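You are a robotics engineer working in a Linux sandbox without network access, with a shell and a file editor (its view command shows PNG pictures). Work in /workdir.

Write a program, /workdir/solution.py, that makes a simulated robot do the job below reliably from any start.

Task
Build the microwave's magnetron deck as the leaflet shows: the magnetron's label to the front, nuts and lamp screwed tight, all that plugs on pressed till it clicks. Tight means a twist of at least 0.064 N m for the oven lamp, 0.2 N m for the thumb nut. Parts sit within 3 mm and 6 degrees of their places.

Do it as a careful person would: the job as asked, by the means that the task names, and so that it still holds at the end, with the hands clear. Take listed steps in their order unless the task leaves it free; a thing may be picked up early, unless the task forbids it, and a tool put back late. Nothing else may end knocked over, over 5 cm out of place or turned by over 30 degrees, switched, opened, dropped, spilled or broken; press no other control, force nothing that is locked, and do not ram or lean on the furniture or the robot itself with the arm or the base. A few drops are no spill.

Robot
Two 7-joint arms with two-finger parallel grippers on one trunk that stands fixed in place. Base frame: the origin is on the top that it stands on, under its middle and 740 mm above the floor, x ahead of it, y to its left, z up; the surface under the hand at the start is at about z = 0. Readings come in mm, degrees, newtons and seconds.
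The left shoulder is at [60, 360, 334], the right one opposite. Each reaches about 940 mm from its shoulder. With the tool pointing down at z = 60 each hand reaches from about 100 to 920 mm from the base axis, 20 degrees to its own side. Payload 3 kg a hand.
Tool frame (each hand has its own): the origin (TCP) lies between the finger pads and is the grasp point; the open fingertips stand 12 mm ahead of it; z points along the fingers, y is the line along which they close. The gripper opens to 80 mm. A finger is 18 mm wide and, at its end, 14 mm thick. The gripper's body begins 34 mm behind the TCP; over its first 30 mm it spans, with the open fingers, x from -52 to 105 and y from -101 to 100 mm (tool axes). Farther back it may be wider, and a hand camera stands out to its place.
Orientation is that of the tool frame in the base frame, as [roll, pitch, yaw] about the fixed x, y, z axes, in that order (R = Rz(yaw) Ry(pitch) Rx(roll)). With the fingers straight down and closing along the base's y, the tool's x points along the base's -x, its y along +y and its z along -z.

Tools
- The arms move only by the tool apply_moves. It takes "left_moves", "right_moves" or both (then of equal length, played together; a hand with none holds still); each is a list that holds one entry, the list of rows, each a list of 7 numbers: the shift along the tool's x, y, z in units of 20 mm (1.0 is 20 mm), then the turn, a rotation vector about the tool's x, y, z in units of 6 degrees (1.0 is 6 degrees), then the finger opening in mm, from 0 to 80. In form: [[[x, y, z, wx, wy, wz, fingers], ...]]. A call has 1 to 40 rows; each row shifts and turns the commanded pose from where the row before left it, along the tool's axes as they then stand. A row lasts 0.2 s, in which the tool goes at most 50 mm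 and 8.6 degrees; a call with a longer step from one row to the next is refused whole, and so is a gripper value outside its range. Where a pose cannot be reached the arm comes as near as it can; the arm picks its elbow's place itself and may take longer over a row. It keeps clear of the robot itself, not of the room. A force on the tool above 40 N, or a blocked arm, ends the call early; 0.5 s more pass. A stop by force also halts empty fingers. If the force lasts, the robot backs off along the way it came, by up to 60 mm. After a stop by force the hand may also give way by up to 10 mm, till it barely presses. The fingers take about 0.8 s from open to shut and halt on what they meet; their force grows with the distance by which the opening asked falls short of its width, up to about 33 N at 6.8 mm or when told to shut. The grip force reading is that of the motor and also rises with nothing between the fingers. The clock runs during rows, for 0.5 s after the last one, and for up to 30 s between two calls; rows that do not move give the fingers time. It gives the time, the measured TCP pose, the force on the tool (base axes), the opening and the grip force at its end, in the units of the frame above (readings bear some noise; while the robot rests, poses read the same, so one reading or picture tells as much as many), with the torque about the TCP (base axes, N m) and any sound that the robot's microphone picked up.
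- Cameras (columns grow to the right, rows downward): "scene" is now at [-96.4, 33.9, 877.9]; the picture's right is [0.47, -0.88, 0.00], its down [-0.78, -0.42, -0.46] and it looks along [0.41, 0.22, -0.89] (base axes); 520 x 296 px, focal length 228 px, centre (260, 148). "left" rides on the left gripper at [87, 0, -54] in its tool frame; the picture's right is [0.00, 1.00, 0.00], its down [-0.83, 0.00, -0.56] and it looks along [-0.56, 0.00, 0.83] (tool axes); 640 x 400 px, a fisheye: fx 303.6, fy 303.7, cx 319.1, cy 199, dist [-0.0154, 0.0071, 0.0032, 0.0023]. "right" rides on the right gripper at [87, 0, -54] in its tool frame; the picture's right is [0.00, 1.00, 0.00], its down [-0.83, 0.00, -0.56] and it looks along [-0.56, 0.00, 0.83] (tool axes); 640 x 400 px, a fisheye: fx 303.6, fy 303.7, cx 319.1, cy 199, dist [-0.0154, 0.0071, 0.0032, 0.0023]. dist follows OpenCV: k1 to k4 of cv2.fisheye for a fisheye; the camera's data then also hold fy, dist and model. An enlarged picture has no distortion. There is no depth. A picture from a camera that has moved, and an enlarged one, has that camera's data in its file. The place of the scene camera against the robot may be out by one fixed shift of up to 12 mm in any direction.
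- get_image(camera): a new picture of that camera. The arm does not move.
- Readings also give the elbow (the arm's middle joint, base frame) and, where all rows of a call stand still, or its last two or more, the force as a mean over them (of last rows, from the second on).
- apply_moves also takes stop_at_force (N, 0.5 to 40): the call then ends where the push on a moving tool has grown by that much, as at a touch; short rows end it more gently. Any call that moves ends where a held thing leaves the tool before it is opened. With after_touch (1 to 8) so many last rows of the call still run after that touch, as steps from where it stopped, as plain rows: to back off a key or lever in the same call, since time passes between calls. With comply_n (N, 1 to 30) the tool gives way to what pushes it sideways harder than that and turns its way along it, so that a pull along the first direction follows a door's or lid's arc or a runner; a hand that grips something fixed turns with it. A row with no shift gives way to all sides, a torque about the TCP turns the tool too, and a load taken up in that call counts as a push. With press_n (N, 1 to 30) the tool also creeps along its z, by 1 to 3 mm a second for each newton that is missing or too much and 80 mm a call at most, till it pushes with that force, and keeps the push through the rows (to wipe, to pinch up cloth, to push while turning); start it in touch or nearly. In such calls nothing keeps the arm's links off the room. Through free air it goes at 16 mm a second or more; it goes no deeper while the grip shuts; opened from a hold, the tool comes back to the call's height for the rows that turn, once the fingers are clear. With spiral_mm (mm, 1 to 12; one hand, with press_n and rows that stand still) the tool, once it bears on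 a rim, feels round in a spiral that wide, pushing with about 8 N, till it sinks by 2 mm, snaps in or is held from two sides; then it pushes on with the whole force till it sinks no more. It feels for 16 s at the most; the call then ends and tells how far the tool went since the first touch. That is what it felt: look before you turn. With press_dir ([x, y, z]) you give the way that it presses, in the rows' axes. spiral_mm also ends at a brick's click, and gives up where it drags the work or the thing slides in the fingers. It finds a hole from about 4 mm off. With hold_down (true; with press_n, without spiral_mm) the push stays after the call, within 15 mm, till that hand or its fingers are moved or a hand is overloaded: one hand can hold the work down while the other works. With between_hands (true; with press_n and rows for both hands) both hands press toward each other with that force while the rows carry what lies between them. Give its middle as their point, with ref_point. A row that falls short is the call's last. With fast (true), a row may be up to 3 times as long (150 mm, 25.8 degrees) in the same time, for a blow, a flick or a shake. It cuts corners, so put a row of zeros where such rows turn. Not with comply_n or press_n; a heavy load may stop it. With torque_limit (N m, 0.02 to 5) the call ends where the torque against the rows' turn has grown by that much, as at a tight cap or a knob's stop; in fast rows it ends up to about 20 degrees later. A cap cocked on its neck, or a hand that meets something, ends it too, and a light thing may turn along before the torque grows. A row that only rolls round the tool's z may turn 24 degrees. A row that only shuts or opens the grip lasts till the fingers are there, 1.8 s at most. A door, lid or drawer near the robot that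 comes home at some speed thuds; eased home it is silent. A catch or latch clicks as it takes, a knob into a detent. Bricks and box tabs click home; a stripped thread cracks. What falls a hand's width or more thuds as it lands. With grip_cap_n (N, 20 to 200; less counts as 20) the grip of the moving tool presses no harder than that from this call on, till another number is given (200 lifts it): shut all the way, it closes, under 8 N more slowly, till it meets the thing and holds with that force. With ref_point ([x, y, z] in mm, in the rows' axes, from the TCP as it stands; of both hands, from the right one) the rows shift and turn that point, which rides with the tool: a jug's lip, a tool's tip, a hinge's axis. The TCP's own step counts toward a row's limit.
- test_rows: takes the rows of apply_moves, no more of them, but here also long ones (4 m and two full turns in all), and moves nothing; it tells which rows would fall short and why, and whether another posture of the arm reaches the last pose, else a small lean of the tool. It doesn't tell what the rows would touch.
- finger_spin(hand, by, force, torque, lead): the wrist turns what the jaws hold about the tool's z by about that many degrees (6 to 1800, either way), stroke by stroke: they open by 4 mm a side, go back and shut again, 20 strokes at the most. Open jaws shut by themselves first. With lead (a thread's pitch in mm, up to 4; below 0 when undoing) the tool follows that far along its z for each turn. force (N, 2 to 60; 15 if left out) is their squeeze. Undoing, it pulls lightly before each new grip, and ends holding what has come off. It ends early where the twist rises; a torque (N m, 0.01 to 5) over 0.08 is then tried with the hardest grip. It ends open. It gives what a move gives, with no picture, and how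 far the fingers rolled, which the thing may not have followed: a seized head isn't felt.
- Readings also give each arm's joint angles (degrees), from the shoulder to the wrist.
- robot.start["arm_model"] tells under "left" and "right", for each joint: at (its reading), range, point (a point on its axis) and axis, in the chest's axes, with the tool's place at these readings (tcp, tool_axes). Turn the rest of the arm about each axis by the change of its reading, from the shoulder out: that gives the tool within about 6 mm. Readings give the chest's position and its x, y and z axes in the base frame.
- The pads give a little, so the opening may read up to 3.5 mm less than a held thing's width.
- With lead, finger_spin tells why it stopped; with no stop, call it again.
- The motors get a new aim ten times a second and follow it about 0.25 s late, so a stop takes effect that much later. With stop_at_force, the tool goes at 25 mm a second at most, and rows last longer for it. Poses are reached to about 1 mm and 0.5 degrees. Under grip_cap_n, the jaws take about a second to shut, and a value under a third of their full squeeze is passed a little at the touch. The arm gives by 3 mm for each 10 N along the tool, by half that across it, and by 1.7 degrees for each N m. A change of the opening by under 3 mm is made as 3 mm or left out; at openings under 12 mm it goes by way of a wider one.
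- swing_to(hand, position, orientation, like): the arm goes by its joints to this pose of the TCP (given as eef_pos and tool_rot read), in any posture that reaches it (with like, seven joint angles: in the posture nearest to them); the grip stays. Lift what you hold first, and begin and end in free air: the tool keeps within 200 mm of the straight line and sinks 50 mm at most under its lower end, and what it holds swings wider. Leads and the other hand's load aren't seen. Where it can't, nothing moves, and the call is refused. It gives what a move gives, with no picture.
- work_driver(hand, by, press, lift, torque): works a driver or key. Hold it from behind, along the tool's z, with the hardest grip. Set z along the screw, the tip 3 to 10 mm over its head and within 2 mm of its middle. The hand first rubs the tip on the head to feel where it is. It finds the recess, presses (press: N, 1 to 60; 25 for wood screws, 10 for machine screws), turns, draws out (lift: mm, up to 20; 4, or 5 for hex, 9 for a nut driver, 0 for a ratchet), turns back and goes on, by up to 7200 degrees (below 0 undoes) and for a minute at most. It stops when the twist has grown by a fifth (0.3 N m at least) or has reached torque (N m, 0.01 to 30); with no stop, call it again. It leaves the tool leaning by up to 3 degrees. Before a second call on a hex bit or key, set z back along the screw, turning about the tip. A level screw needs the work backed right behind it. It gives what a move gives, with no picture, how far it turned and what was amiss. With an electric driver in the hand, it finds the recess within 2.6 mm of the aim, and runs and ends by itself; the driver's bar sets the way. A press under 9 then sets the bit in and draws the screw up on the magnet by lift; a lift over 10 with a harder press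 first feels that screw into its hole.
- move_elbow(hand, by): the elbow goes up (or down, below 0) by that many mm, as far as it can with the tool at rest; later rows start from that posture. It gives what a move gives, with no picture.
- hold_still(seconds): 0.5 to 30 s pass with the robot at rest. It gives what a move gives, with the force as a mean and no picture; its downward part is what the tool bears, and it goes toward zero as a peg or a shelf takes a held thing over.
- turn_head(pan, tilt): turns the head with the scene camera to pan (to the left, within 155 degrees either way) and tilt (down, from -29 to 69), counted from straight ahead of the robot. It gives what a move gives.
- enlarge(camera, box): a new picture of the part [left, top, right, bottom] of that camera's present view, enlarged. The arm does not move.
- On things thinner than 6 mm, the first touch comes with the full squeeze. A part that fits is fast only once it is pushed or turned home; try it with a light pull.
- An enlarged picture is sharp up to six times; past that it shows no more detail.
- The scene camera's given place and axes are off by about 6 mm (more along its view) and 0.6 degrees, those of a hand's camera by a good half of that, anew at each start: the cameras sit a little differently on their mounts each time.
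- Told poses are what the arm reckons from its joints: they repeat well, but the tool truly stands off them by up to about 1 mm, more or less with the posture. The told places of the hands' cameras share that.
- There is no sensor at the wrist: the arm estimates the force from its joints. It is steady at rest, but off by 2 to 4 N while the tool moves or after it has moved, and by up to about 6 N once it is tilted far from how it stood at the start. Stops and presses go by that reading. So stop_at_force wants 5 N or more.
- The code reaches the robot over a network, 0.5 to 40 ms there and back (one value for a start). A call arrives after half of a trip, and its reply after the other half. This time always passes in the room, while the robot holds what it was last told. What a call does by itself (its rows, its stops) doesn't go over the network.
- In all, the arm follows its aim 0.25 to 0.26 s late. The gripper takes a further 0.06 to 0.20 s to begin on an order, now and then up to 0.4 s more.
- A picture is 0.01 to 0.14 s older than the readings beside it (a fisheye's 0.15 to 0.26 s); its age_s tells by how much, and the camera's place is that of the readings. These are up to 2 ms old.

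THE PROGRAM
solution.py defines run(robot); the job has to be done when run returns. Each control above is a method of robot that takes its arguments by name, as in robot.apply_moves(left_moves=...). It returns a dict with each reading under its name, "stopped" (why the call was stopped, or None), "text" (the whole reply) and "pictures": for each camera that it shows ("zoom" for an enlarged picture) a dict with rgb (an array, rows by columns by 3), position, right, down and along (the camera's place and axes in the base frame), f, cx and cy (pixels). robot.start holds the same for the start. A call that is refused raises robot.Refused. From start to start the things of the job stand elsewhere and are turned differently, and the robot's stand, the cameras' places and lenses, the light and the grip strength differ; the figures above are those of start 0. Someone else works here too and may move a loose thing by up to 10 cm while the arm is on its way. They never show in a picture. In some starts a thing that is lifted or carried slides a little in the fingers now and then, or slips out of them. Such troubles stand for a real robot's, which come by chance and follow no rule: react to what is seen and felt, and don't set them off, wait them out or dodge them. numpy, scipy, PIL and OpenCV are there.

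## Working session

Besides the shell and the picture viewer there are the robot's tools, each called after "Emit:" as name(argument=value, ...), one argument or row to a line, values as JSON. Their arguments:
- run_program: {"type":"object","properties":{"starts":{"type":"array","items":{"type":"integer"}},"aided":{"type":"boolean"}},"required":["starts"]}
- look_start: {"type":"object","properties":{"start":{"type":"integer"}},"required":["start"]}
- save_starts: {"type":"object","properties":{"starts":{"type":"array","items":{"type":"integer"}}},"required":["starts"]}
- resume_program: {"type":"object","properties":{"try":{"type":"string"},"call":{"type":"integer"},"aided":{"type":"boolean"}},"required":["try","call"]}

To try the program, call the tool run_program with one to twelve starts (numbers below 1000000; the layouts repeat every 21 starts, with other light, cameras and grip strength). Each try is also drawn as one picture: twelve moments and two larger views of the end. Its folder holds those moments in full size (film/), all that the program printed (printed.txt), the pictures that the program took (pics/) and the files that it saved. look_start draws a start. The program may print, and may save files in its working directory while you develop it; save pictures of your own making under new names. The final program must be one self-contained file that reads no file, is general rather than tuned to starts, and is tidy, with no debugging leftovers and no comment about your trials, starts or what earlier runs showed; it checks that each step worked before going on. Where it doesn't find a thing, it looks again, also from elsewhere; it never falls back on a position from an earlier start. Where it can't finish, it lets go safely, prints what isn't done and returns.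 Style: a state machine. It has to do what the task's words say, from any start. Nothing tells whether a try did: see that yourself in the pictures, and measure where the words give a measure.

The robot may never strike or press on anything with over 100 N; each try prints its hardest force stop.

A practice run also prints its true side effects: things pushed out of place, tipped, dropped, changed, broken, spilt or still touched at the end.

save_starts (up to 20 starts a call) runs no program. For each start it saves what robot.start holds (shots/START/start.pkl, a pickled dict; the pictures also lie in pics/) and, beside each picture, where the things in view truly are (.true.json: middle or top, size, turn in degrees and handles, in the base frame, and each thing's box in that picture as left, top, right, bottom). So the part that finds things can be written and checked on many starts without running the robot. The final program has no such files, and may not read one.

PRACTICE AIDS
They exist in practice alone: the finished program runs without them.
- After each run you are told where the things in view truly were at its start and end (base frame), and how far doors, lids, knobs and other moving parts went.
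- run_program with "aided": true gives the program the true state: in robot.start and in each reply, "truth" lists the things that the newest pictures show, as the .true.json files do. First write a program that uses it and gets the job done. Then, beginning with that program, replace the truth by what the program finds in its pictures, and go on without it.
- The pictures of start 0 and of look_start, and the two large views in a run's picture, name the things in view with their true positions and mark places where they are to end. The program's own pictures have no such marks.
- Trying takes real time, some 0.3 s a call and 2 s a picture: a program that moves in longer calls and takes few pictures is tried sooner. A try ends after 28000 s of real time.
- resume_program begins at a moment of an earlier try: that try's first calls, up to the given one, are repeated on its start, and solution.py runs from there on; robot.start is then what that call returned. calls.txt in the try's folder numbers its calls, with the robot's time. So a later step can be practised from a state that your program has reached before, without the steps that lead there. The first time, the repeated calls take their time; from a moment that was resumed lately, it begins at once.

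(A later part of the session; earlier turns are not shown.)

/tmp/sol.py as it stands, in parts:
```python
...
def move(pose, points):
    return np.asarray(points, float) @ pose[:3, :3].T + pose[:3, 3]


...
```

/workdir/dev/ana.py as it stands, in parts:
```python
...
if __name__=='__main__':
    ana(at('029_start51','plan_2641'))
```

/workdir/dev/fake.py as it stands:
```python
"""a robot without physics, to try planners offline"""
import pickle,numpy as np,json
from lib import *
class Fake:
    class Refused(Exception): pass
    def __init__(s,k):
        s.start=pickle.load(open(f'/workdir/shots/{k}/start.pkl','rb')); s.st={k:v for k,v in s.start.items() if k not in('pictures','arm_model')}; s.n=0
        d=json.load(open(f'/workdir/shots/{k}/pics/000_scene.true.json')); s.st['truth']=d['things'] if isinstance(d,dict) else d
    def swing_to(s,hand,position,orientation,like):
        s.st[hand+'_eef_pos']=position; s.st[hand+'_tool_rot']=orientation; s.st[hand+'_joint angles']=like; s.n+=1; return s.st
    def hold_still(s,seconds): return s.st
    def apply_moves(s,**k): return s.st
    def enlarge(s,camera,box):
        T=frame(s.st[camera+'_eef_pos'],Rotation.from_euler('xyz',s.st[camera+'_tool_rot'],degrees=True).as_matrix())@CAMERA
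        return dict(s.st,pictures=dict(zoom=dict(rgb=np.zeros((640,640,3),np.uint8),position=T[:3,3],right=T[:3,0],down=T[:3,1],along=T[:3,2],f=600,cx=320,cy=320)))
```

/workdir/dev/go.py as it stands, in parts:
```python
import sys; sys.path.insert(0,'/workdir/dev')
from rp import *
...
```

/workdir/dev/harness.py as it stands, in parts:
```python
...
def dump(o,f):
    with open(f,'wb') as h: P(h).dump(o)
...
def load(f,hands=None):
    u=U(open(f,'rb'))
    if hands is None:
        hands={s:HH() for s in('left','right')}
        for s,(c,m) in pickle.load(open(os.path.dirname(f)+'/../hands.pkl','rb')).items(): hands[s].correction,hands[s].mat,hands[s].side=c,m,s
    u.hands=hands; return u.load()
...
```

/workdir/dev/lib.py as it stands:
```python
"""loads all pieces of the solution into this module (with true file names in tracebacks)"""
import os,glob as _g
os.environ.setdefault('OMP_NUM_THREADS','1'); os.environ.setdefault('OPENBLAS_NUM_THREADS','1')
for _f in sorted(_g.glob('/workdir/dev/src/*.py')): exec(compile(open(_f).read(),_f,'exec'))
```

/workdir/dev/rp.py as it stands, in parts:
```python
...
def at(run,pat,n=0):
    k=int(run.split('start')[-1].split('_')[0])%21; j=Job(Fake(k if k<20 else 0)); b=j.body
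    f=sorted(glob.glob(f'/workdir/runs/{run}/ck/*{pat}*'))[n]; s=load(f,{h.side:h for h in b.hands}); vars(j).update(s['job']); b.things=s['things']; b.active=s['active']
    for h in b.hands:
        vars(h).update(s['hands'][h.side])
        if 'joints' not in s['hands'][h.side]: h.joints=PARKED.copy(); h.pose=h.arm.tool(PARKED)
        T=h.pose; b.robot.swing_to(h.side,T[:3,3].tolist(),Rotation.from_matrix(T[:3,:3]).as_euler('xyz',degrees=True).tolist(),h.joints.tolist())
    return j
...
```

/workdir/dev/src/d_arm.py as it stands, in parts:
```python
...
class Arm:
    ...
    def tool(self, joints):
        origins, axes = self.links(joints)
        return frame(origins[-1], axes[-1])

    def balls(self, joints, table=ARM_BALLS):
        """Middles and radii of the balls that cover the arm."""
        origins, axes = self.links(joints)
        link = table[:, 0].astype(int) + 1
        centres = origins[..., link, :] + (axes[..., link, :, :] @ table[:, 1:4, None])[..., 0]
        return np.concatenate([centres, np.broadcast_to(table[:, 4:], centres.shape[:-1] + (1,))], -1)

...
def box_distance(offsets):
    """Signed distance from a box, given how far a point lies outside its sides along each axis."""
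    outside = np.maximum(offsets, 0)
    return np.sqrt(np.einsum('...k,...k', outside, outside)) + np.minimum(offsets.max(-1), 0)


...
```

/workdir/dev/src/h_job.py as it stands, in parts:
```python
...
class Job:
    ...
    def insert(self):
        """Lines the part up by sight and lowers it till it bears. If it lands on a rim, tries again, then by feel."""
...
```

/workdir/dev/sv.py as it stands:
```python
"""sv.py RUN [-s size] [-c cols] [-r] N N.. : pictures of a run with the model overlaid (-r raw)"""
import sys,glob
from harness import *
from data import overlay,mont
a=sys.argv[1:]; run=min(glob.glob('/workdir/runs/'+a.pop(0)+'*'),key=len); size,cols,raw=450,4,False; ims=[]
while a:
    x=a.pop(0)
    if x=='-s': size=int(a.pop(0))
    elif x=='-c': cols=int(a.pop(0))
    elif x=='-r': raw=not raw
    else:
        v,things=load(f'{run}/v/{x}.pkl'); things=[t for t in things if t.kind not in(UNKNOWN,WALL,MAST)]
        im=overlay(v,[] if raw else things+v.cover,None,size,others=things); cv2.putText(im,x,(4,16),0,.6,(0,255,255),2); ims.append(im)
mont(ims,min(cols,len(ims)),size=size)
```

```bash
cd /workdir/dev; cat > /tmp/t8.py <<'E'
import sys; sys.path.insert(0,'/workdir/dev')
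from rp import *
import pickle,collections
j=at('029_start51','plan_2641'); arms={h.side:h.arm for h in j.body.hands}
R=[];S=[]
for f in glob.glob('/workdir/runs/02[3-9]*/log.txt'):
    for l in open(f):
        if 'REFUSED swing_to' in l:
            g=re.findall(r'\[([^\]v]+)\]',l[l.index('REFUSED'):]); q,q0,p,p0=[np.array(x.split(),float) for x in g[:4]]
            side=min(arms,key=lambda s:np.linalg.norm(arms[s].tool(q)[:3,3]-p)); R.append((side,q,f.split('/')[3],q0)); S.append((side,q0))
for f in glob.glob('/workdir/runs/02[5-9]*/ck/*_recover_*.pkl')+glob.glob('/workdir/runs/02[5-9]*/ck/*_plan_*.pkl')+glob.glob('/workdir/runs/02[5-9]*/ck/*_carry_*.pkl')+glob.glob('/workdir/runs/02[5-9]*/ck/*_press_*.pkl')+glob.glob('/workdir/runs/02[5-9]*/ck/*_tighten_*.pkl'):
    s=load(f)
    for side,h in s['hands'].items():
        if 'joints' in h and np.abs(h['joints']-PARKED).max()>10: S.append((side,h['joints']))
pickle.dump((R,S),open('/tmp/RS.pkl','wb')); print(len(R),len(S))
E
time python3 /tmp/t8.py; cat > /tmp/t9.py <<'E'
import sys; sys.path.insert(0,'/workdir/dev')
from rp import *
import pickle,collections
j=at('029_start51','plan_2641'); arms={h.side:h.arm for h in j.body.hands}; R,S=pickle.load(open('/tmp/RS.pkl','rb'))
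def feats(side,q):
    c=arms[side].balls(q); r=c[:,3]; c=c[:,:3]*[1,1 if side=='left' else -1,1]
    D=np.linalg.norm(c[13:,None]-c[:13],axis=2)-r[13:,None]-r[:13]
    x,y,z=c[13:].T; feet=box_distance(np.stack([np.hypot(x-60,np.abs(y)-360),z],-1)-FOOT_ZONE)-r[13:]
    mast=np.min([box_distance(np.abs(move(inv(p),c[13:]))-h) for p,h in MAST.shape.blocks],axis=0)-r[13:]
    return np.column_stack([D,feet,mast,z-r[13:]])
FS=np.array([feats(*s) for s in S]); lo=FS.min(0)
for side,q,run,q0 in R:
    F=feats(side,q); d=np.where(F<60,F-lo,99); k=np.unravel_index(d.argmin(),d.shape)
    print(run[1:3]+run[9:],side[0],q.astype(int).tolist(),'ball',k[0]+13,'vs',k[1],'%.0f (ok %.0f)'%(F[k],lo[k]),'trunk %.0f feet %.0f mast %.0f'%(F[6:,:13].min(),F[6:,13].min(),F[:,14].min()))
E
python3 /tmp/t9.py | sort | awk '{k=$1" "$10" "$11" "$12" "$13; if(c[k]++<1) print}' | head -70
```

```text
92 2259
238 l [50, 44, 29, 91, -21, 50, -40] ball 13 vs 12 -69 (ok -69) trunk 250 feet 37 mast 164
238 r [-11, 2, 13, 146, -27, 26, -102] ball 14 vs 12 -23 (ok -23) trunk 152 feet 262 mast 240
238 r [-16, 14, -29, 154, -84, -1, -86] ball 14 vs 11 10 (ok 10) trunk 88 feet 128 mast 362
240 l [-20, 8, -9, 150, -3, 55, -18] ball 14 vs 11 10 (ok 10) trunk 180 feet 155 mast 316
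2410 l [4, -34, 10, 159, 8, 73, 2] ball 13 vs 12 -69 (ok -69) trunk 109 feet 191 mast 189
2413 l [56, 51, 27, 81, -25, 54, -60] ball 13 vs 12 -69 (ok -69) trunk 254 feet 16 mast 138
244 l [61, 2, 26, 148, 9, 34, -131] ball 22 vs 14 54 (ok 56) trunk 191 feet 99 mast 28
248 l [49, 34, 18, 102, -12, 45, 70] ball 13 vs 12 -69 (ok -69) trunk 240 feet 111 mast 178
248 r [-17, -62, 106, 166, -153, 1, 70] ball 23 vs 8 4 (ok 7) trunk 4 feet 39 mast 41
248 r [-20, -58, 95, 163, -158, 1, 62] ball 14 vs 12 -23 (ok -23) trunk 7 feet 87 mast 26
248 r [-7, 2, 9, 148, -28, 20, -107] ball 14 vs 11 10 (ok 10) trunk 146 feet 247 mast 240
2511 r [-32, -56, 75, 154, -121, -21, -178] ball 14 vs 12 -23 (ok -23) trunk 63 feet 174 mast 38
2519 r [-18, -39, 65, 163, -156, -4, -152] ball 23 vs 8 7 (ok 7) trunk 7 feet 104 mast 112
258 l [50, 44, 29, 92, -21, 50, -40] ball 13 vs 12 -69 (ok -69) trunk 249 feet 34 mast 164
258 l [73, 67, 5, 52, -11, 57, -130] ball 14 vs 12 -23 (ok -23) trunk 249 feet 47 mast 63
258 r [-6, 2, 9, 150, -18, 13, -118] ball 14 vs 11 10 (ok 10) trunk 151 feet 246 mast 238
2623 l [65, 14, 24, 142, -23, 23, 12] ball 22 vs 14 37 (ok 56) trunk 218 feet 78 mast 30
2624 l [-119, 30, 104, 168, -58, 34, -35] ball 13 vs 12 -69 (ok -69) trunk 67 feet 106 mast 347
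2626 l [68, 59, 11, 67, -11, 56, -70] ball 13 vs 12 -69 (ok -69) trunk 249 feet 31 mast 89
2626 r [26, 7, -19, 141, -46, 15, 34] ball 14 vs 12 -23 (ok -23) trunk 174 feet 256 mast 240
2627 l [61, 21, 28, 138, -23, 25, -116] ball 22 vs 14 39 (ok 56) trunk 222 feet 47 mast 26
2628 l [4, -19, 60, 133, 2, 67, -50] ball 13 vs 12 -69 (ok -69) trunk 209 feet 282 mast 106
2628 r [36, 23, 29, 126, -19, 35, 19] ball 14 vs 10 60 (ok 60) trunk 205 feet 108 mast 162
2630 l [-120, 30, 104, 168, -59, 35, 25] ball 14 vs 12 -23 (ok -23) trunk 67 feet 102 mast 346
2632 l [52, 24, 32, 144, -35, 1, -185] ball 22 vs 14 53 (ok 56) trunk 224 feet 56 mast 23
2632 l [71, 30, 9, 116, 37, 26, -89] ball 13 vs 12 -69 (ok -69) trunk 204 feet 15 mast 106
2637 l [-112, 29, 104, 167, -57, 34, 16] ball 14 vs 12 -23 (ok -23) trunk 73 feet 116 mast 316
2637 l [56, 16, 28, 145, -21, 21, -167] ball 14 vs 11 10 (ok 10) trunk 214 feet 47 mast 22
2638 l [-38, 14, 47, 151, 98, -12, -82] ball 14 vs 12 -23 (ok -23) trunk 80 feet 160 mast 294
2638 l [-58, 17, 72, 150, 145, -29, -121] ball 13 vs 11 10 (ok 10) trunk 80 feet 74 mast 300
2724 l [32, 1, 31, 163, -108, 52, -18] ball 13 vs 12 -69 (ok -69) trunk 124 feet 129 mast 84
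2821 l [-22, 4, -7, 153, -6, 32, -17] ball 13 vs 12 -69 (ok -69) trunk 174 feet 192 mast 296
2822 l [64, 56, 19, 69, -19, 58, -65] ball 13 vs 12 -69 (ok -69) trunk 253 feet 16 mast 103
2822 r [18, 16, 38, 134, 38, 21, -101] ball 13 vs 11 10 (ok 10) trunk 234 feet 258 mast 204
2829 r [-15, -4, 3, 147, -44, 24, -122] ball 14 vs 11 10 (ok 10) trunk 136 feet 257 mast 235
2829 r [-17, 11, -35, 154, -93, -2, -96] ball 14 vs 12 -23 (ok -23) trunk 78 feet 141 mast 354
2834 l [62, 49, 18, 82, -17, 52, -65] ball 13 vs 12 -69 (ok -69) trunk 250 feet 18 mast 117
2835 l [90, 22, 2, 134, -11, 7, 13] ball 22 vs 14 24 (ok 56) trunk 217 feet 20 mast 24
2840 l [63, 61, 22, 59, -2, 66, -104] ball 13 vs 12 -69 (ok -69) trunk 245 feet 22 mast 104
2931 l [-18, -64, 113, 160, 18, -1, -96] ball 18 vs 14 51 (ok 70) trunk 86 feet 137 mast 27
2931 r [70, 17, -34, 130, -90, 7, -123] ball 13 vs 12 -69 (ok -69) trunk 184 feet 277 mast 185
2935 l [-17, 95, 84, 171, -71, 114, -125] ball 13 vs 12 -69 (ok -69) trunk 43 feet 31 mast 20
2935 l [-21, 62, 90, 168, -50, 92, -133] ball 13 vs 11 10 (ok 10) trunk 42 feet 22 mast 16
2935 l [-23, 91, 85, 171, -72, 113, -132] ball 14 vs 11 10 (ok 10) trunk 45 feet 29 mast 23
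2935 l [-28, 85, 87, 171, -72, 110, -140] ball 14 vs 12 -23 (ok -23) trunk 48 feet 24 mast 34
2935 l [-9, 95, 100, 170, -57, 119, -131] ball 25 vs 6 54 (ok 60) trunk 24 feet 39 mast 30
2935 l [24, -14, 64, 155, -4, 80, -124] ball 22 vs 14 47 (ok 56) trunk 101 feet 111 mast 22
2944 l [69, 24, 21, 134, -20, 18, 1] ball 22 vs 14 39 (ok 56) trunk 223 feet 34 mast 32
2944 l [71, 20, 13, 138, -22, 20, 4] ball 14 vs 11 10 (ok 10) trunk 221 feet 58 mast 24
2945 l [-117, 31, 102, 167, -60, 36, 42] ball 14 vs 10 60 (ok 60) trunk 72 feet 103 mast 360
2945 l [51, 18, 11, 133, -80, 51, -124] ball 13 vs 12 -69 (ok -69) trunk 253 feet 196 mast 164
2949 l [61, 55, 22, 64, -12, 60, -129] ball 13 vs 12 -69 (ok -69) trunk 250 feet 68 mast 117
2949 l [69, 63, 17, 55, -16, 63, -82] ball 33 vs 13 21 (ok 23) trunk 251 feet 13 mast 75
2949 l [71, 58, 6, 64, 15, 55, 96] ball 14 vs 12 -23 (ok -23) trunk 238 feet 12 mast 80
2951 l [-118, 30, 103, 167, -58, 36, 85] ball 14 vs 12 -23 (ok -23) trunk 72 feet 133 mast 335
2951 l [-119, 29, 104, 168, -57, 34, 24] ball 14 vs 10 60 (ok 60) trunk 67 feet 102 mast 343
2951 l [-119, 30, 103, 168, -60, 34, -65] ball 13 vs 12 -69 (ok -69) trunk 67 feet 104 mast 353
2951 l [-26, 74, 90, 168, -67, 100, -142] ball 13 vs 10 60 (ok 60) trunk 65 feet 46 mast 21
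2951 l [-39, 50, 93, 171, -48, 78, -140] ball 13 vs 11 10 (ok 10) trunk 48 feet 28 mast 66
2953 r [-34, -52, 74, 151, -125, -26, -176] ball 14 vs 11 10 (ok 10) trunk 79 feet 181 mast 50
2959 l [-113, 39, 101, 167, -66, 44, 79] ball 13 vs 12 -69 (ok -69) trunk 72 feet 121 mast 321
2959 l [-113, 39, 99, 167, -67, 43, 19] ball 14 vs 12 -23 (ok -23) trunk 72 feet 110 mast 324
2959 l [0, -61, -97, 168, -72, 78, 40] ball 14 vs 11 10 (ok 10) trunk 57 feet 27 mast 367
real	0m8.976s
user	0m2.272s
sys	0m3.846s
```

```bash
cd /workdir/dev; cat > /tmp/t10.py <<'E'
import sys; sys.path.insert(0,'/workdir/dev')
from rp import *
import pickle,collections
j=at('029_start51','plan_2641'); arms={h.side:h.arm for h in j.body.hands}; R,S=pickle.load(open('/tmp/RS.pkl','rb'))
def m(side,q):
    c=arms[side].balls(q); r=c[:,3]; c=c[:,:3]
    D=np.array([box_distance(np.abs(move(inv(p),c[8:]))-h)-r[8:] for p,h in MAST.shape.blocks]); k=np.unravel_index(D.argmin(),D.shape)
    return round(D.min()),int(k[0]),int(k[1]+8),c[k[1]+8].round().astype(int).tolist(),int(r[k[1]+8])
print('reached'); seen=set()
for e in sorted(m(*s) for s in S):
    if e[0]<42 and (e[1],e[2],e[0]//5) not in seen: seen.add((e[1],e[2],e[0]//5)); print(' ',e)
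print('refused')
for e in sorted(m(*s[:2]) for s in R):
    if e[0]<45: print(' ',e)
E
python3 /tmp/t10.py
```

```text
reached
  (-5, 0, 39, [69, 62, 77], 32)
  (0, 1, 33, [106, -41, 106], 32)
  (1, 1, 30, [101, 20, 123], 28)
  (3, 0, 39, [52, 81, 89], 32)
  (3, 1, 28, [104, 34, 104], 24)
  (3, 2, 14, [17, 53, 450], 64)
  (6, 1, 30, [107, -16, 123], 28)
  (6, 2, 16, [-62, -88, 388], 62)
  (9, 0, 39, [-33, -82, 106], 32)
  (9, 1, 28, [105, 46, 106], 24)
  (9, 1, 39, [82, -69, 104], 32)
  (9, 2, 23, [-52, 85, 234], 56)
  (10, 0, 30, [60, 72, 109], 28)
  (10, 1, 30, [26, 64, 118], 28)
  (11, 0, 41, [80, -55, 48], 23)
  (11, 2, 14, [24, 56, 459], 64)
  (12, 1, 23, [96, -14, 172], 56)
  (12, 1, 28, [109, -46, 108], 24)
  (12, 2, 23, [15, 80, 308], 56)
  (14, 1, 31, [106, -63, 77], 32)
  (15, 1, 23, [110, 53, 164], 56)
  (15, 1, 24, [128, 5, 153], 54)
  (15, 1, 31, [96, -71, 105], 32)
  (16, 0, 28, [63, -77, 105], 24)
  (16, 0, 30, [55, 77, 114], 28)
  (16, 1, 28, [117, 1, 100], 24)
  (16, 1, 30, [78, -56, 140], 28)
  (16, 1, 45, [87, -51, 54], 23)
  (17, 0, 31, [50, -91, 104], 32)
  (19, 2, 23, [31, 77, 306], 56)
  (20, 0, 31, [24, -95, 106], 32)
  (21, 0, 28, [68, 74, 113], 24)
  (21, 1, 23, [91, 61, 174], 56)
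  (21, 2, 23, [26, 76, 371], 56)
  (22, 1, 28, [108, 43, 54], 24)
  (23, 1, 41, [96, -69, 114], 23)
  (23, 2, 13, [-47, -106, 517], 64)
  (23, 2, 28, [53, -28, 168], 24)
  (25, 1, 26, [116, 49, 138], 30)
  (25, 2, 16, [9, -91, 447], 62)
  (26, 1, 23, [95, -42, 184], 56)
  (26, 1, 28, [109, 40, 47], 24)
  (26, 1, 41, [110, 48, 55], 23)
  (26, 1, 42, [107, -56, 133], 23)
  (26, 2, 14, [41, 55, 461], 64)
  (28, 1, 24, [115, -82, 155], 54)
  (28, 1, 32, [131, 4, 131], 32)
  (28, 2, 23, [27, -102, 157], 56)
  (29, 1, 31, [138, 18, 81], 32)
  (30, 1, 28, [130, 16, 115], 24)
  (31, 2, 23, [-40, 107, 371], 56)
  (32, 1, 23, [106, 64, 181], 56)
  (32, 2, 14, [31, 73, 496], 64)
  (33, 0, 28, [64, 97, 106], 24)
  (33, 1, 39, [121, 74, 73], 32)
  (33, 2, 26, [22, 80, 194], 30)
  (34, 1, 24, [117, -85, 160], 54)
  (35, 0, 28, [25, -106, 84], 24)
  (35, 0, 31, [30, -111, 104], 32)
  (35, 1, 40, [76, -88, 135], 32)
  (35, 1, 41, [135, -17, 104], 23)
  (35, 2, 14, [34, 74, 498], 64)
  (36, 1, 28, [104, 82, 98], 24)
  (36, 1, 31, [127, 48, 148], 32)
  (36, 2, 13, [-60, -120, 527], 64)
  (36, 2, 26, [29, 79, 204], 30)
  (37, 1, 39, [142, -34, 128], 32)
  (37, 1, 45, [108, -64, 142], 23)
  (38, 1, 23, [121, -48, 186], 56)
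  (38, 1, 26, [114, 80, 130], 30)
  (38, 2, 28, [52, -56, 199], 24)
  (39, 2, 15, [38, 59, 539], 62)
  (40, 2, 23, [42, -102, 248], 56)
  (41, 1, 23, [90, -106, 162], 56)
  (41, 1, 31, [150, -15, 81], 32)
  (41, 2, 40, [20, -90, 215], 32)
refused
  (11, 1, 33, [88, 67, 121], 32)
  (16, 2, 23, [47, 58, 292], 56)
  (19, 0, 28, [63, 75, 112], 24)
  (20, 2, 23, [-10, 95, 312], 56)
  (21, 0, 28, [65, 75, 115], 24)
  (21, 1, 28, [74, 72, 113], 24)
  (22, 0, 28, [69, 76, 113], 24)
  (22, 1, 30, [80, -60, 145], 28)
  (22, 1, 39, [78, 58, 150], 32)
  (22, 2, 23, [29, 74, 370], 56)
  (23, 0, 28, [67, 78, 112], 24)
  (23, 2, 23, [21, 89, 308], 56)
  (23, 2, 23, [47, 59, 333], 56)
  (23, 2, 26, [-13, -73, 201], 30)
  (24, 1, 28, [107, -46, 138], 24)
  (24, 2, 22, [50, -67, 279], 54)
  (24, 2, 22, [50, -67, 279], 54)
  (26, 1, 31, [98, -74, 135], 32)
  (26, 2, 16, [-71, -108, 445], 62)
  (27, 2, 17, [-64, 107, 351], 60)
  (28, 1, 41, [98, -30, 153], 23)
  (30, 2, 23, [-37, 106, 372], 56)
  (30, 2, 28, [60, -29, 167], 24)
  (32, 1, 28, [58, -77, 133], 24)
  (33, 1, 28, [58, -77, 134], 24)
  (34, 0, 28, [51, 97, 111], 24)
  (38, 2, 16, [11, -97, 520], 62)
  (41, 1, 31, [83, 98, 126], 32)
  (41, 2, 16, [-105, -120, 396], 62)
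```

```bash
cd /workdir/runs; for s in 57 59 53; do echo == $s; awk '/^study 16/{p=1} /^study 17/{p=0} p' 029_start$s/log.txt | grep -v '^recover\|next to\|^study\|^plan\|^retry\|^insert\|^pick\|^carry' | sed 's/  */ /g' | cut -c1-175 | head -42; done
```

```text
== 57
 [v172] [v173] study 0.35 [0.8 2.4] [ 509. -141. 15.] [ 0.36 -0.93 -0.02]
 plan 14.9 right lean 58 width 36 direct True open 50 50 way 2 2
 [v174] part 0.50 share 0.97 [ 0.4 0.9 -1.4] [1.8 0.9]
 [v175] part 0.44 share 0.98 [0.2 0.4 0.3] [0.5 1.8]
 gripped 35.3 of 36.0 [0.9 0.3]
 [v176] in hand 0.64 (0.64, next 0.63) [ 0.6 -0. -1. ] [ 1.2 1.7 -1. ] base 0.81 0.81 w39 [-0.3 -1.4 0.1] [ 0.02 0.02 -0.16]
 [v177] in hand 0.70 (0.70, next 0.58) [ 0.9 0.1 -1.1] [-0.1 0.7 -0.3] base 0.67 0.68 w78 [-0.3 -1.4 0.3] [ 0.02 0.01 -0.19]
 off [ 0.2 -0.2 12.9] [-0.2 0.4 -0.1] down to 13.0 [0.6 2.7 0.3]
 straight to 12.6 [ 0.7 0.3 12.5] [-0.9 1.2 12. ]
 [v178] in hand 0.67 (0.67, next 0.57) [-0.3 -0.1 0.6] [0.1 1. 0.2] base 0.56 0.56 w105 [-0.2 -1.3 -0. ] [ 0.03 0.01 -0.21]
 off [ 0. -0.4 12.8] [0. 0.1 0. ] down to 12.8 [-0.6 3.3 -0.4]
 straight to 11.8 [ 1.1 -0.4 11.7] [ 0. 2. 17.3]
 [v179] in hand 0.59 (0.59, next 0.53) [-0.1 0. -0.5] [-0.1 2.8 0.2] base 0.49 0.49 w131 [-0.2 -1.4 0.3] [ 0.03 0.02 -0.28]
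 off [-1. 0.1 13.1] [-0.2 -0.3 -0.2] down to 12.9 [0. 4.3 0.9]
 straight to 12.7 [ 0.6 -0.1 12.7] [-1.5 -1.2 15.5]
 spiral to 12.1 [-4.5 0.4 12.3] [-5. 2.2 10.1]
 [v180] in hand 0.59 (0.59, next 0.58) [ 0.2 -0.2 -0.1] [-0.1 1.8 0.3] base 0.50 0.50 w183 [-0.2 -1.3 -0.5] [ 0.03 0.02 -0.2 ]
 off [ 0.1 -0.1 13.9] [ 0.2 0.3 -0.2] down to 13.9 [0.2 2.1 1.6]
 straight to 13.6 [ 1.3 -0.1 13.4] [-1.2 0.8 15.1]
 spiral to 13.2 [ 2. 2.9 13.1] [-3.7 1.2 8.4]
 [v181] in hand 0.57 (0.36, next 0.57) [-2.8 -0.5 2.6] [-0.2 -4.5 0.6] base 0.53 0.54 w234 [-0.2 -1.2 -1.1] [ 0.03 0.03 -0.05]
 off [ 0.8 0.2 13.1] [-0.1 -0.2 -0.3] down to 9.5 [0.3 3.1 0.6]
 straight to 9.3 [1.2 0.4 9.2] [-0.7 3.8 17.4]
 spiral to 9.4 [6.2 5.1 9.5] [ 2.2 5.9 11. ]
 at [377.5 -57.3 125. ] [ 0.6 4.2 -1. ]
SETBACK the boot does not go in
replan 16 boot t=2572.30 real 4738 cpu 324
set_down 16 boot t=2572.30 real 4745 cpu 326
 [v182] in hand 0.53 (0.52, next 0.53) [-0.7 -0.2 -0.4] [-0. 2.1 0.2]study 16 boot t=2591.50 real 4765 cpu 326
 [v183] [v184] study 0.65 [ 2.5 90.6] [ 512. -381. 9.] [ 0. -0.01 1. ]
 plan 3.4 right lean 0 width 20 direct True open 34 34 way 2 2
 [v185] part 0.75 share 1.00 [ 0.4 -0.7 -0.7] [1.1 0.5]
 [v186] part 0.79 share 1.00 [0.4 0.2 0.2] [0.4 0.2]
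 gripped 19.5 of 20.0 [0.7 0.4]
 [v187] in hand 0.66 (0.66, next 0.36) [-0.4 -0.5 -0.1] [-0.4 0. -0.8] base 0.36 0.47 w150 [ 1.3 -1.2 -0.6] [-0. -0.27 -0.8 ]
 [v188] in hand 0.71 (0.71, next 0.52) [ 0.1 -0.3 0.1] [-0.1 -0.7 0.2] base 0.41 0.46 w210 [ 1.4 -1.4 -0.3] [-0.04 -0.24 -0.69]
 off [ 0.2 0.6 12.8] [-0.3 -0. -0.2] down to 2.1 [-0.5 -0.8 1. ]
press 16 boot t=2630.40 real 4817 cpu 332
 pressed to 0.8 [-3.4 -2.8 19.3] True
check 16 boot t=2635.50 real 4827 cpu 332
 [v189] [v190] check 0.64 share 1.00 base 0.26 0.40 w160 [ 2.7 0. -0.1] [-0.03 0.05 0.79]
 verdict [ 1.7 -0.7 0.7] [-0.4 -1.1 -1.1] True
== 59
 [v186] [v187] study 0.71 [1.5 0.9] [420. -60. 9.] [0. 0. 1.]
 plan 6.2 right lean 18 width 20 direct True open 34 34 way 2 2
 [v188] part 0.75 share 1.00 [-1.1 0.2 0.2] [1.1 0.1]
 [v189] part 0.75 share 1.00 [ 0.2 0.2 -0.1] [0.3 0.1]
 gripped 19.6 of 20.0 [0.2 0.3]
 [v190] in hand 0.66 (0.66, next 0.48) [-0.4 0.9 -0.2] [-0. 1.1 0. ] base 0.42 0.44 w76 [-0.7 0. -0.7] [-0. -0.07 -0.55]
 [v191] in hand 0.67 (0.67, next 0.51) [ 0.1 0.2 -0.3] [ 0.2 -0.1 0. ] base 0.35 0.39 w130 [-0.8 -1.5 0.3] [-0.06 -0.1 -0.44]
 off [-0.6 0.3 12.7] [ 0. 0. -0.2] down to 10.8 [-0.9 -2. -0.8]
 straight to 10.6 [-0.3 0.8 10.6] [-1.4 -5.2 10.8]
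 [v192] in hand 0.66 (0.66, next 0.51) [ 0.2 -0.2 -0. ] [-0. 0.4 -0.1] base 0.32 0.37 w175 [-0.7 -1.7 0.4] [-0.1 -0.12 -0.8 ]
 off [ 0.2 1. 13.1] [ 0. -0.1 0.3] down to 10.9 [-0.8 -1.2 1.3]
 straight to 10.7 [ 0.3 1.2 10.7] [-1.7 -5. 15.2]
 [v193] in hand 0.66 (0.66, next 0.50) [-0. 0.3 0. ] [-0.1 0.2 0. ] base 0.28 0.38 w225 [-0.8 -1.7 0.3] [-0.11 -0.16 -0.66]
 off [-0.1 -0.4 11.4] [-0.2 0.3 -0.4] down to 10.7 [ 0.8 -1.8 0.6]
 straight to 10.4 [ 0. -0. 10.4] [-1.2 -4. 14.2]
 spiral to 10.6 [-0.3 -1.9 10.6] [ 2.5 -1.7 7.7]
 [v194] in hand 0.71 (0.71, next 0.52) [0.1 0. 0.1] [ 0. -0.2 -0.1] base 0.29 0.36 w276 [-1.5 -1. -0.5] [-0.02 0.13 -0.63]
 off [ 0.3 -0.4 12.8] [-0.5 0.1 -0.1] down to 11.1 [-0.3 -1. -0.3]
 straight to 11.1 [ 1.1 0.8 11. ] [-1.2 -5. 14.8]
 spiral to 11.4 [ 2.7 1.2 11.3] [-2.2 -0.9 9.8]
 [v195] in hand 0.70 (0.70, next 0.51) [-0.3 0. -0. ] [ 0.1 0.3 -0. ] base 0.28 0.34 w331 [-0.8 -1.7 0.3] [-0.1 -0.08 -0.77]
 off [ 0.5 -0.5 13.1] [-0.1 0.2 -0.2] down to 10.1 [-0.9 -3.8 0.2]
 straight to 10.1 [ 1. 0.6 10.1] [-1.7 -6.7 14.5]
 spiral to 12.3 [ 1. 4.4 12.3] [ 2.5 -8.1 9.7]
 at [378.9 63.5 119.5] [ 1.3 -3.7 -0.2]
SETBACK the boot does not go in
replan 16 boot t=2591.00 real 5174 cpu 479
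set_down 16 boot t=2591.00 real 5176 cpu 480
 [v196] in hand 0.74 (0.74, next 0.56) [ 0.4 -0.7 0.2] [ 0. 1. -0.1]study 16 boot t=2607.10 real 5201 cpu 480
 [v197] [v198] study 0.71 [0.5 1. ] [ 490. -260. 9.] [ 0. -0.02 1. ]
 plan 2.7 right lean 0 width 20 direct True open 34 34 way 2 2
 [v199] part 0.73 share 1.00 [ 0.1 0.3 -0.2] [0.4 0.5]
 [v200] part 0.76 share 1.00 [ 0.3 -0.1 0.2] [0.4 0.2]
 gripped 19.4 of 20.0 [0.5 0.3]
 [v201] in hand 0.61 (0.61, next 0.31) [ 0.5 0.8 -0.2] [ 0. -0.1 1.7] base 0.46 0.49 w112 [-1.1 -1.6 -0.5] [ 0.06 -0.15 -0.19]
 [v202] in hand 0.70 (0.70, next 0.51) [ 0. -0. -0.2] [-0. 0. -0.7] base 0.40 0.44 w174 [-0.9 -0.7 -1. ] [-0.11 -0.17 -0.31]
 off [ 0.2 -0.5 12.9] [-0.1 -0.4 0. ] down to 11.5 [ 0.2 -3. -0.5]
 straight to 11.4 [ 0.2 0.3 11.4] [-3.2 -6.9 11.8]
 [v203] in hand 0.71 (0.71, next 0.52) [-0.3 0.2 -0.5] [ 0. 0.2 -0.2] base 0.35 0.40 w225 [-1.2 -2.6 0.6] [-0.05 -0.08 -0.16]
 off [-1. -0.9 12.1] [-0.1 0.1 0.1] down to 2.7 [ 0.3 -2.4 0.1]
press 16 boot t=2656.60 real 5302 cpu 486
 pressed to 1.5 [-4.4 -8.6 20.1] True
== 53
 [v172] [v173] study 0.63 [1.6 2.9] [483. 10. 8.] [0. 0. 1.]
 TRUE [483. 11. 10.] yaw 119.0 tilt 0 mine [ 0.3 -1.1 -0.6] yaw 119
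 plan 5.7 right lean 0 width 36 direct True open 50 50 way 2 2
 [v174] part 0.70 share 1.00 [ 1. -0.3 -1.3] [1.7 0.4]
 [v175] part 0.74 share 1.00 [ 0.2 -0. 0.3] [0.3 0.3]
 gripped 35.1 of 36.0 [0.5 0.2]
 [v176] in hand 0.59 (0.59, next 0.47) [ 0.5 -0. -0.8] [0.3 3.1 0.1] base 0.45 0.46 w146 [ 0.9 -1. 0.3] [-0.02 0.18 -0.25]
 [v177] in hand 0.65 (0.65, next 0.52) [ 0.4 -0.6 -0. ] [-0.1 0.3 -0.2] base 0.47 0.47 w228 [ 0.7 -1. 0.3] [-0.05 0.09 -0.33]
 off [-0.9 -0.3 12.5] [-0.2 -0.1 -0.3] down to 10.3 [-1.7 1.3 2.2]
 straight to 10.2 [ 0.7 0. 10.2] [-1.2 1.4 6.2]
 [v178] in hand 0.64 (0.64, next 0.48) [-0.3 -0.1 0. ] [ 0.1 -0.1 0.1] base 0.50 0.50 w309 [ 0.8 -0.9 0.3] [-0.03 0.27 -0.28]
 off [ 0.6 -0.4 12.7] [0.2 0.2 0. ] down to 10.0 [-1.6 0.7 2.5]
 straight to 9.8 [1.1 0.2 9.8] [-3.2 -0.6 9.6]
 [v179] in hand 0.66 (0.66, next 0.54) [ 0.1 -0.2 0. ] [-0.1 0.5 -0.1] base 0.51 0.51 w380 [ 0.8 -0.9 0.3] [-0.05 0.32 -0.28]
 off [-0.3 -0.1 13.2] [-0.2 0.1 0.2] down to 10.1 [-2.4 2.7 0.8]
 straight to 9.9 [0.7 0.6 9.9] [-2.2 -0.7 7.1]
 spiral to 9.8 [-1. -0.5 9.8] [-1.1 1.4 5.9]
 [v180] in hand 0.69 (0.69, next 0.51) [ 0. -0.2 -0.4] [-0. 0.8 -0.1] base 0.48 0.48 w461 [ 0.8 -0.9 0.3] [-0.04 0.34 -0.31]
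 off [-0.4 -0.3 14. ] [-0.1 -0.1 0.1] down to 10.2 [-0.8 -0.1 2.5]
 straight to 10.5 [ 0.6 0.2 10.5] [-3.8 -1.8 11.7]
 spiral to 10.4 [-0.7 -0.8 10.4] [-1.2 1.7 6.6]
 [v181] in hand 0.70 (0.70, next 0.51) [ 0.4 0.3 -0.2] [0.1 0.3 0.1] base 0.50 0.50 w538 [ 0.8 -0.9 0.3] [-0.03 0.39 -0.25]
 off [ 0. 0.2 13.1] [ 0.1 0.1 -0.2] down to 10.5 [-0.6 1.1 1.9]
 straight to 10.3 [ 1.3 0.5 10.3] [-4.3 0. 11.5]
 spiral to 10.8 [-1.1 -2. 10.8] [-2.3 -3. 10.4]
 at [ 349. -126.5 121. ] [-2.5 0.6 0.7]
SETBACK the boot does not go in
replan 16 boot t=2393.90 real 4545 cpu 266
set_down 16 boot t=2393.90 real 4546 cpu 267
 [v182] in hand 0.67 (0.67, next 0.49) [0.4 0.4 0. ] [0.1 0.1 0. ]study 16 boot t=2408.20 real 4563 cpu 267
 [v183] [v184] study 0.67 [3.5 0.7] [ 533. -479. 8.] [-0. 0. 1.]
 TRUE [ 532. -480. 10.] yaw 45.0 tilt 0 mine [ 0.6 0.8 -0.6] yaw 45
 plan 5.7 right lean 18 width 20 direct True open 34 34 way 2 2
 [v185] part 0.72 share 1.00 [-0. -1.3 -1.1] [1.7 0.5]
 [v186] part 0.72 share 1.00 [ 0.1 -0.2 0.1] [0.3 0.2]
 gripped 19.6 of 20.0 [0.3 0.5]
 REFUSED apply_moves the part slipped out of the fingers
 TRUE [ 532. -480. 10.] yaw 45.0 tilt 0 mine [ 1.1 0.8 -0.9] yaw 46
 at [ 534. -478.2 65.3] [-2.5 1.2 -0.7]
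SETBACK the part slipped out of the fingers
 [v187] [v188] study 0.58 [10.8 90.6] [ 537. -473. 17.] [-1. 0. -0.]
 TRUE [ 537. -473. 18.] yaw -158.0 tilt 90 mine [-0.4 -0.1 -0. ] yaw 29
```

```bash
cd /workdir/dev; python3 sv.py 029_start59 -s 420 -c 3 190 191 192 201 202 203; cp /tmp/m.png /tmp/m1.png; python3 sv.py 029_start53 -s 420 -c 3 -r 176 177 178; python3 - <<'E'
from PIL import Image
a,b=Image.open('/tmp/m1.png'),Image.open('/tmp/m.png'); c=Image.new('RGB',(a.width,a.height+b.height)); c.paste(a,(0,0)); c.paste(b,(0,a.height)); c.save('/tmp/m.png')
E
```

```text
(no output)
```

View /tmp/m.png

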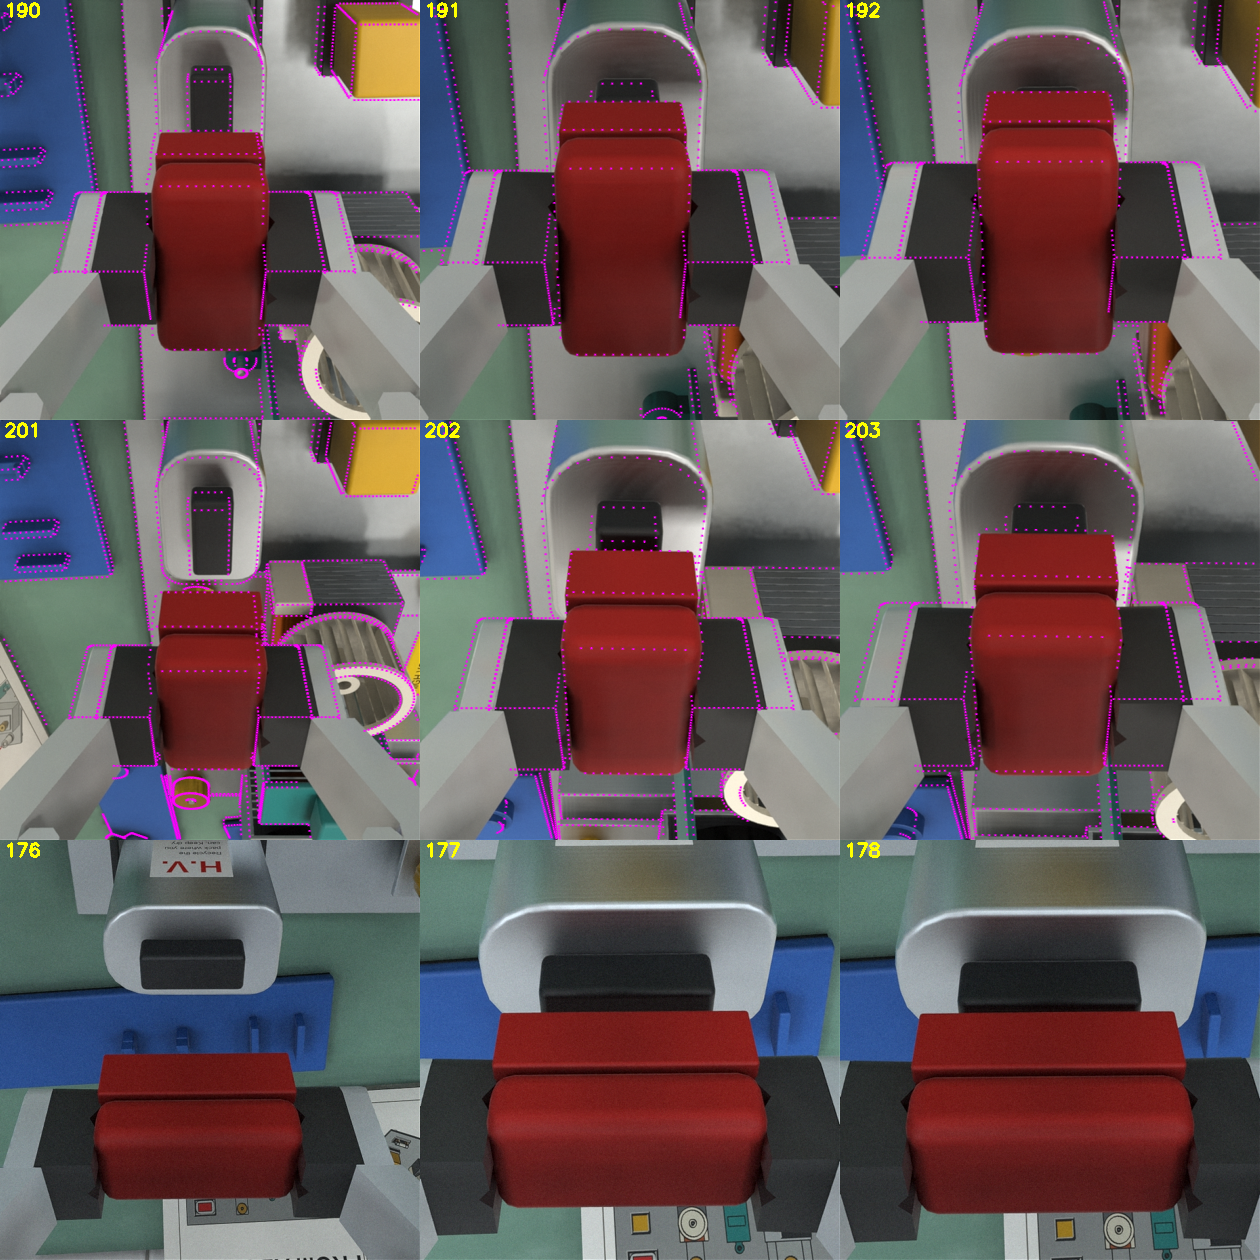

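```bash
cd /workdir/runs; for s in 31 45 39 57; do echo == $s; grep -B6 "hand met something" 029_start$s/log.txt | grep -v '^recover\|next to\|^study\|^--' | sed 's/  */ /g' | cut -c1-150; done; echo; for s in 31 45 49; do echo == $s; grep -n -i "force on\|40 N\|blocked\|overload" 029_start$s/texts.txt | cut -c1-220 | head -8; done
```

```text
== 31
 plan 6.8 left lean 0 width 10 direct True open 24 24 way 2 2
pick 14 fuse t=2309.10 real 4381 cpu 309
 [v179] part 0.70 share 0.99 [-0.5 0.2 0.1] [0.5 0.1]
 [v180] part 0.71 share 0.99 [ 0. -0. -0.] [0. 0.]
 TRUE [479. -35. 21.] yaw -90.0 tilt 9 mine [0.7 0.1 0.5] 
 at [479.5 -34.4 45.3] [0.3 2.3 1.1]
SETBACK the hand met something
== 45
 plan 6.8 left lean 0 width 10 direct True open 24 24 way 2 2
pick 14 fuse t=2143.90 real 3889 cpu 304
 [v162] part 0.71 share 1.00 [ 0.4 0.3 -0.1] [0.5 0.1]
 [v163] part 0.70 share 1.00 [-0. 0.2 -0. ] [0.2 0.1]
 TRUE [479. 65. 21.] yaw -90.0 tilt 9 mine [ 0.2 -0.2 -0.2] 
 at [479.5 65.3 30. ] [-1.1 -0.3 2.7]
SETBACK the hand met something
 [v180] [v181] study 0.71 [1.6 2.9] [639. -59. 9.] [-0.01 -0.01 1. ]
plan 16 boot t=2309.60 real 4107 cpu 329
 plan 3.8 right lean 0 width 20 direct True open 34 34 way 3 2
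pick 16 boot t=2309.60 real 4108 cpu 330
 [v182] part 0.71 share 1.00 [ 0. -0.5 -0.4] [0.6 0.2]
 at [636. -60. 35.] [1.4 0.8 0.9]
SETBACK the hand met something
== 39
plan 10 cutout t=2230.70 real 4227 cpu 305
 plan 20.7 left lean 24 width 27.016392614344795 direct False open 41 41 way 5 2
pick 10 cutout t=2230.70 real 4250 cpu 325
 [v136] part 0.47 share 1.00 [ 0.6 -0.2 -0.9] [1.1 0.8]
 TRUE [686. 516. 10.] yaw -2.0 tilt 90 mine [ 1.2 0.8 -0.3] 
 at [675.1 576.4 71.3] [ 0. -0.4 0.6]
SETBACK the hand met something
plan 10 cutout t=2308.50 real 4351 cpu 329
 plan 23.1 left lean 24 width 27.015987428165545 direct False open 41 41 way 5 2
pick 10 cutout t=2308.50 real 4374 cpu 349
 [v139] part 0.45 share 1.00 [ 0.6 -0.1 -1.1] [1.3 0.7]
 TRUE [686. 516. 10.] yaw -2.0 tilt 90 mine [ 1.3 0.9 -0.5] 
 at [668.7 575.4 70.7] [-0.3 -0.4 0.7]
SETBACK the hand met something
plan 10 cutout t=2385.50 real 4441 cpu 354
 plan 27.4 left lean 39 width 27.024334459013744 direct False open 41 41 way 4 2
pick 10 cutout t=2385.50 real 4480 cpu 375
 [v142] part 0.48 share 1.00 [-0.6 -1. -0.9] [1.5 4.5]
 TRUE [686. 516. 10.] yaw -2.0 tilt 90 mine [ 1.3 0.3 -0.4] 
 at [673.3 578.6 103. ] [-0.7 -0.1 -0.3]
SETBACK the hand met something
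== 57
plan 10 cutout t=1969.90 real 3765 cpu 244
 plan 9.5 left lean 68 width 19 direct True open 33 33 way 3 2
pick 10 cutout t=1969.90 real 3766 cpu 245
 [v123] part 0.00 share 0.00
 TRUE [580. 459. 10.] yaw -155.0 tilt 90 mine [-0.3 0. 0.2] 
 at [578.3 458.1 35.7] [2.2 0.5 3. ]
SETBACK the hand met something

== 31
137:247.20 apply_moves {'stop_at_force': 8.0} | stopped in row 31 (right hand): the force on the tool changed by as much as was asked; the commanded pose now lies on the row's line, as far along as the tool got
268:457.50 apply_moves {'stop_at_force': 8.0} | stopped in row 21 (left hand): the force on the tool changed by as much as was asked; the commanded pose now lies on the row's line, as far along as the tool got
308:516.00 apply_moves {'stop_at_force': 8.0} | stopped in row 22 (left hand): the force on the tool changed by as much as was asked; the commanded pose now lies on the row's line, as far along as the tool got
376:650.40 apply_moves {'stop_at_force': 8.0} | stopped in row 12 (right hand): the force on the tool changed by as much as was asked; the commanded pose now lies on the row's line, as far along as the tool got
514:981.30 apply_moves {'stop_at_force': 8.0} | stopped in row 13 (left hand): the force on the tool changed by as much as was asked; the commanded pose now lies on the row's line, as far along as the tool got
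635:1239.30 apply_moves {'stop_at_force': 8.0} | stopped in row 14 (left hand): the force on the tool changed by as much as was asked; the commanded pose now lies on the row's line, as far along as the tool got
766:1534.90 apply_moves {'stop_at_force': 8.0} | stopped in row 13 (left hand): the force on the tool changed by as much as was asked; the commanded pose now lies on the row's line, as far along as the tool got
884:1808.50 apply_moves {'stop_at_force': 6} | stopped in row 15 (left hand): the force on the tool changed by as much as was asked; the commanded pose now lies on the row's line, as far along as the tool got
== 45
131:253.60 apply_moves {'stop_at_force': 8.0} | stopped in row 30 (left hand): the force on the tool changed by as much as was asked; the commanded pose now lies on the row's line, as far along as the tool got
173:312.30 apply_moves {'stop_at_force': 8.0} | stopped in row 31 (left hand): the force on the tool changed by as much as was asked; the commanded pose now lies on the row's line, as far along as the tool got
216:372.40 apply_moves {'stop_at_force': 8.0} | stopped in row 7 (left hand): the force on the tool changed by as much as was asked; the commanded pose now lies on the row's line, as far along as the tool got
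341:571.00 apply_moves {'stop_at_force': 8.0} | stopped in row 13 (right hand): the force on the tool changed by as much as was asked; the commanded pose now lies on the row's line, as far along as the tool got
472:886.00 apply_moves {'stop_at_force': 8.0} | stopped in row 14 (left hand): the force on the tool changed by as much as was asked; the commanded pose now lies on the row's line, as far along as the tool got
608:1197.70 apply_moves {'stop_at_force': 8.0} | stopped in row 15 (right hand): the force on the tool changed by as much as was asked; the commanded pose now lies on the row's line, as far along as the tool got
722:1472.90 apply_moves {'grip_cap_n': 200} | stops so far: 1, the hardest at 40 N / stopped in row 1 (left hand): the force on the tool passed its limit at 40 N (the readings are from after the stop); the commanded pose
723:1474.20 apply_moves {'stop_at_force': 20} | stops so far: 1, the hardest at 40 N
== 49
133:236.80 apply_moves {'stop_at_force': 8.0} | stopped in row 32 (left hand): the force on the tool changed by as much as was asked; the commanded pose now lies on the row's line, as far along as the tool got
183:320.50 apply_moves {'stop_at_force': 8.0} | stopped in row 9 (left hand): the force on the tool changed by as much as was asked; the commanded pose now lies on the row's line, as far along as the tool got
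396:674.80 apply_moves {'stop_at_force': 8.0} | stopped in row 6 (right hand): the force on the tool changed by as much as was asked; the commanded pose now lies on the row's line, as far along as the tool got
533:998.10 apply_moves {'stop_at_force': 8.0} | stopped in row 14 (left hand): the force on the tool changed by as much as was asked; the commanded pose now lies on the row's line, as far along as the tool got
678:1355.10 apply_moves {'stop_at_force': 8.0} | stopped in row 14 (left hand): the force on the tool changed by as much as was asked; the commanded pose now lies on the row's line, as far along as the tool got
810:1652.80 apply_moves {'stop_at_force': 8.0} | stopped in row 15 (left hand): the force on the tool changed by as much as was asked; the commanded pose now lies on the row's line, as far along as the tool got
936:1928.10 apply_moves {'stop_at_force': 8.0} | stopped in row 11 (left hand): the force on the tool changed by as much as was asked; the commanded pose now lies on the row's line, as far along as the tool got
972:1995.40 apply_moves {'stop_at_force': 6} | stopped in row 15 (left hand): the force on the tool changed by as much as was asked; the commanded pose now lies on the row's line, as far along as the tool got
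```

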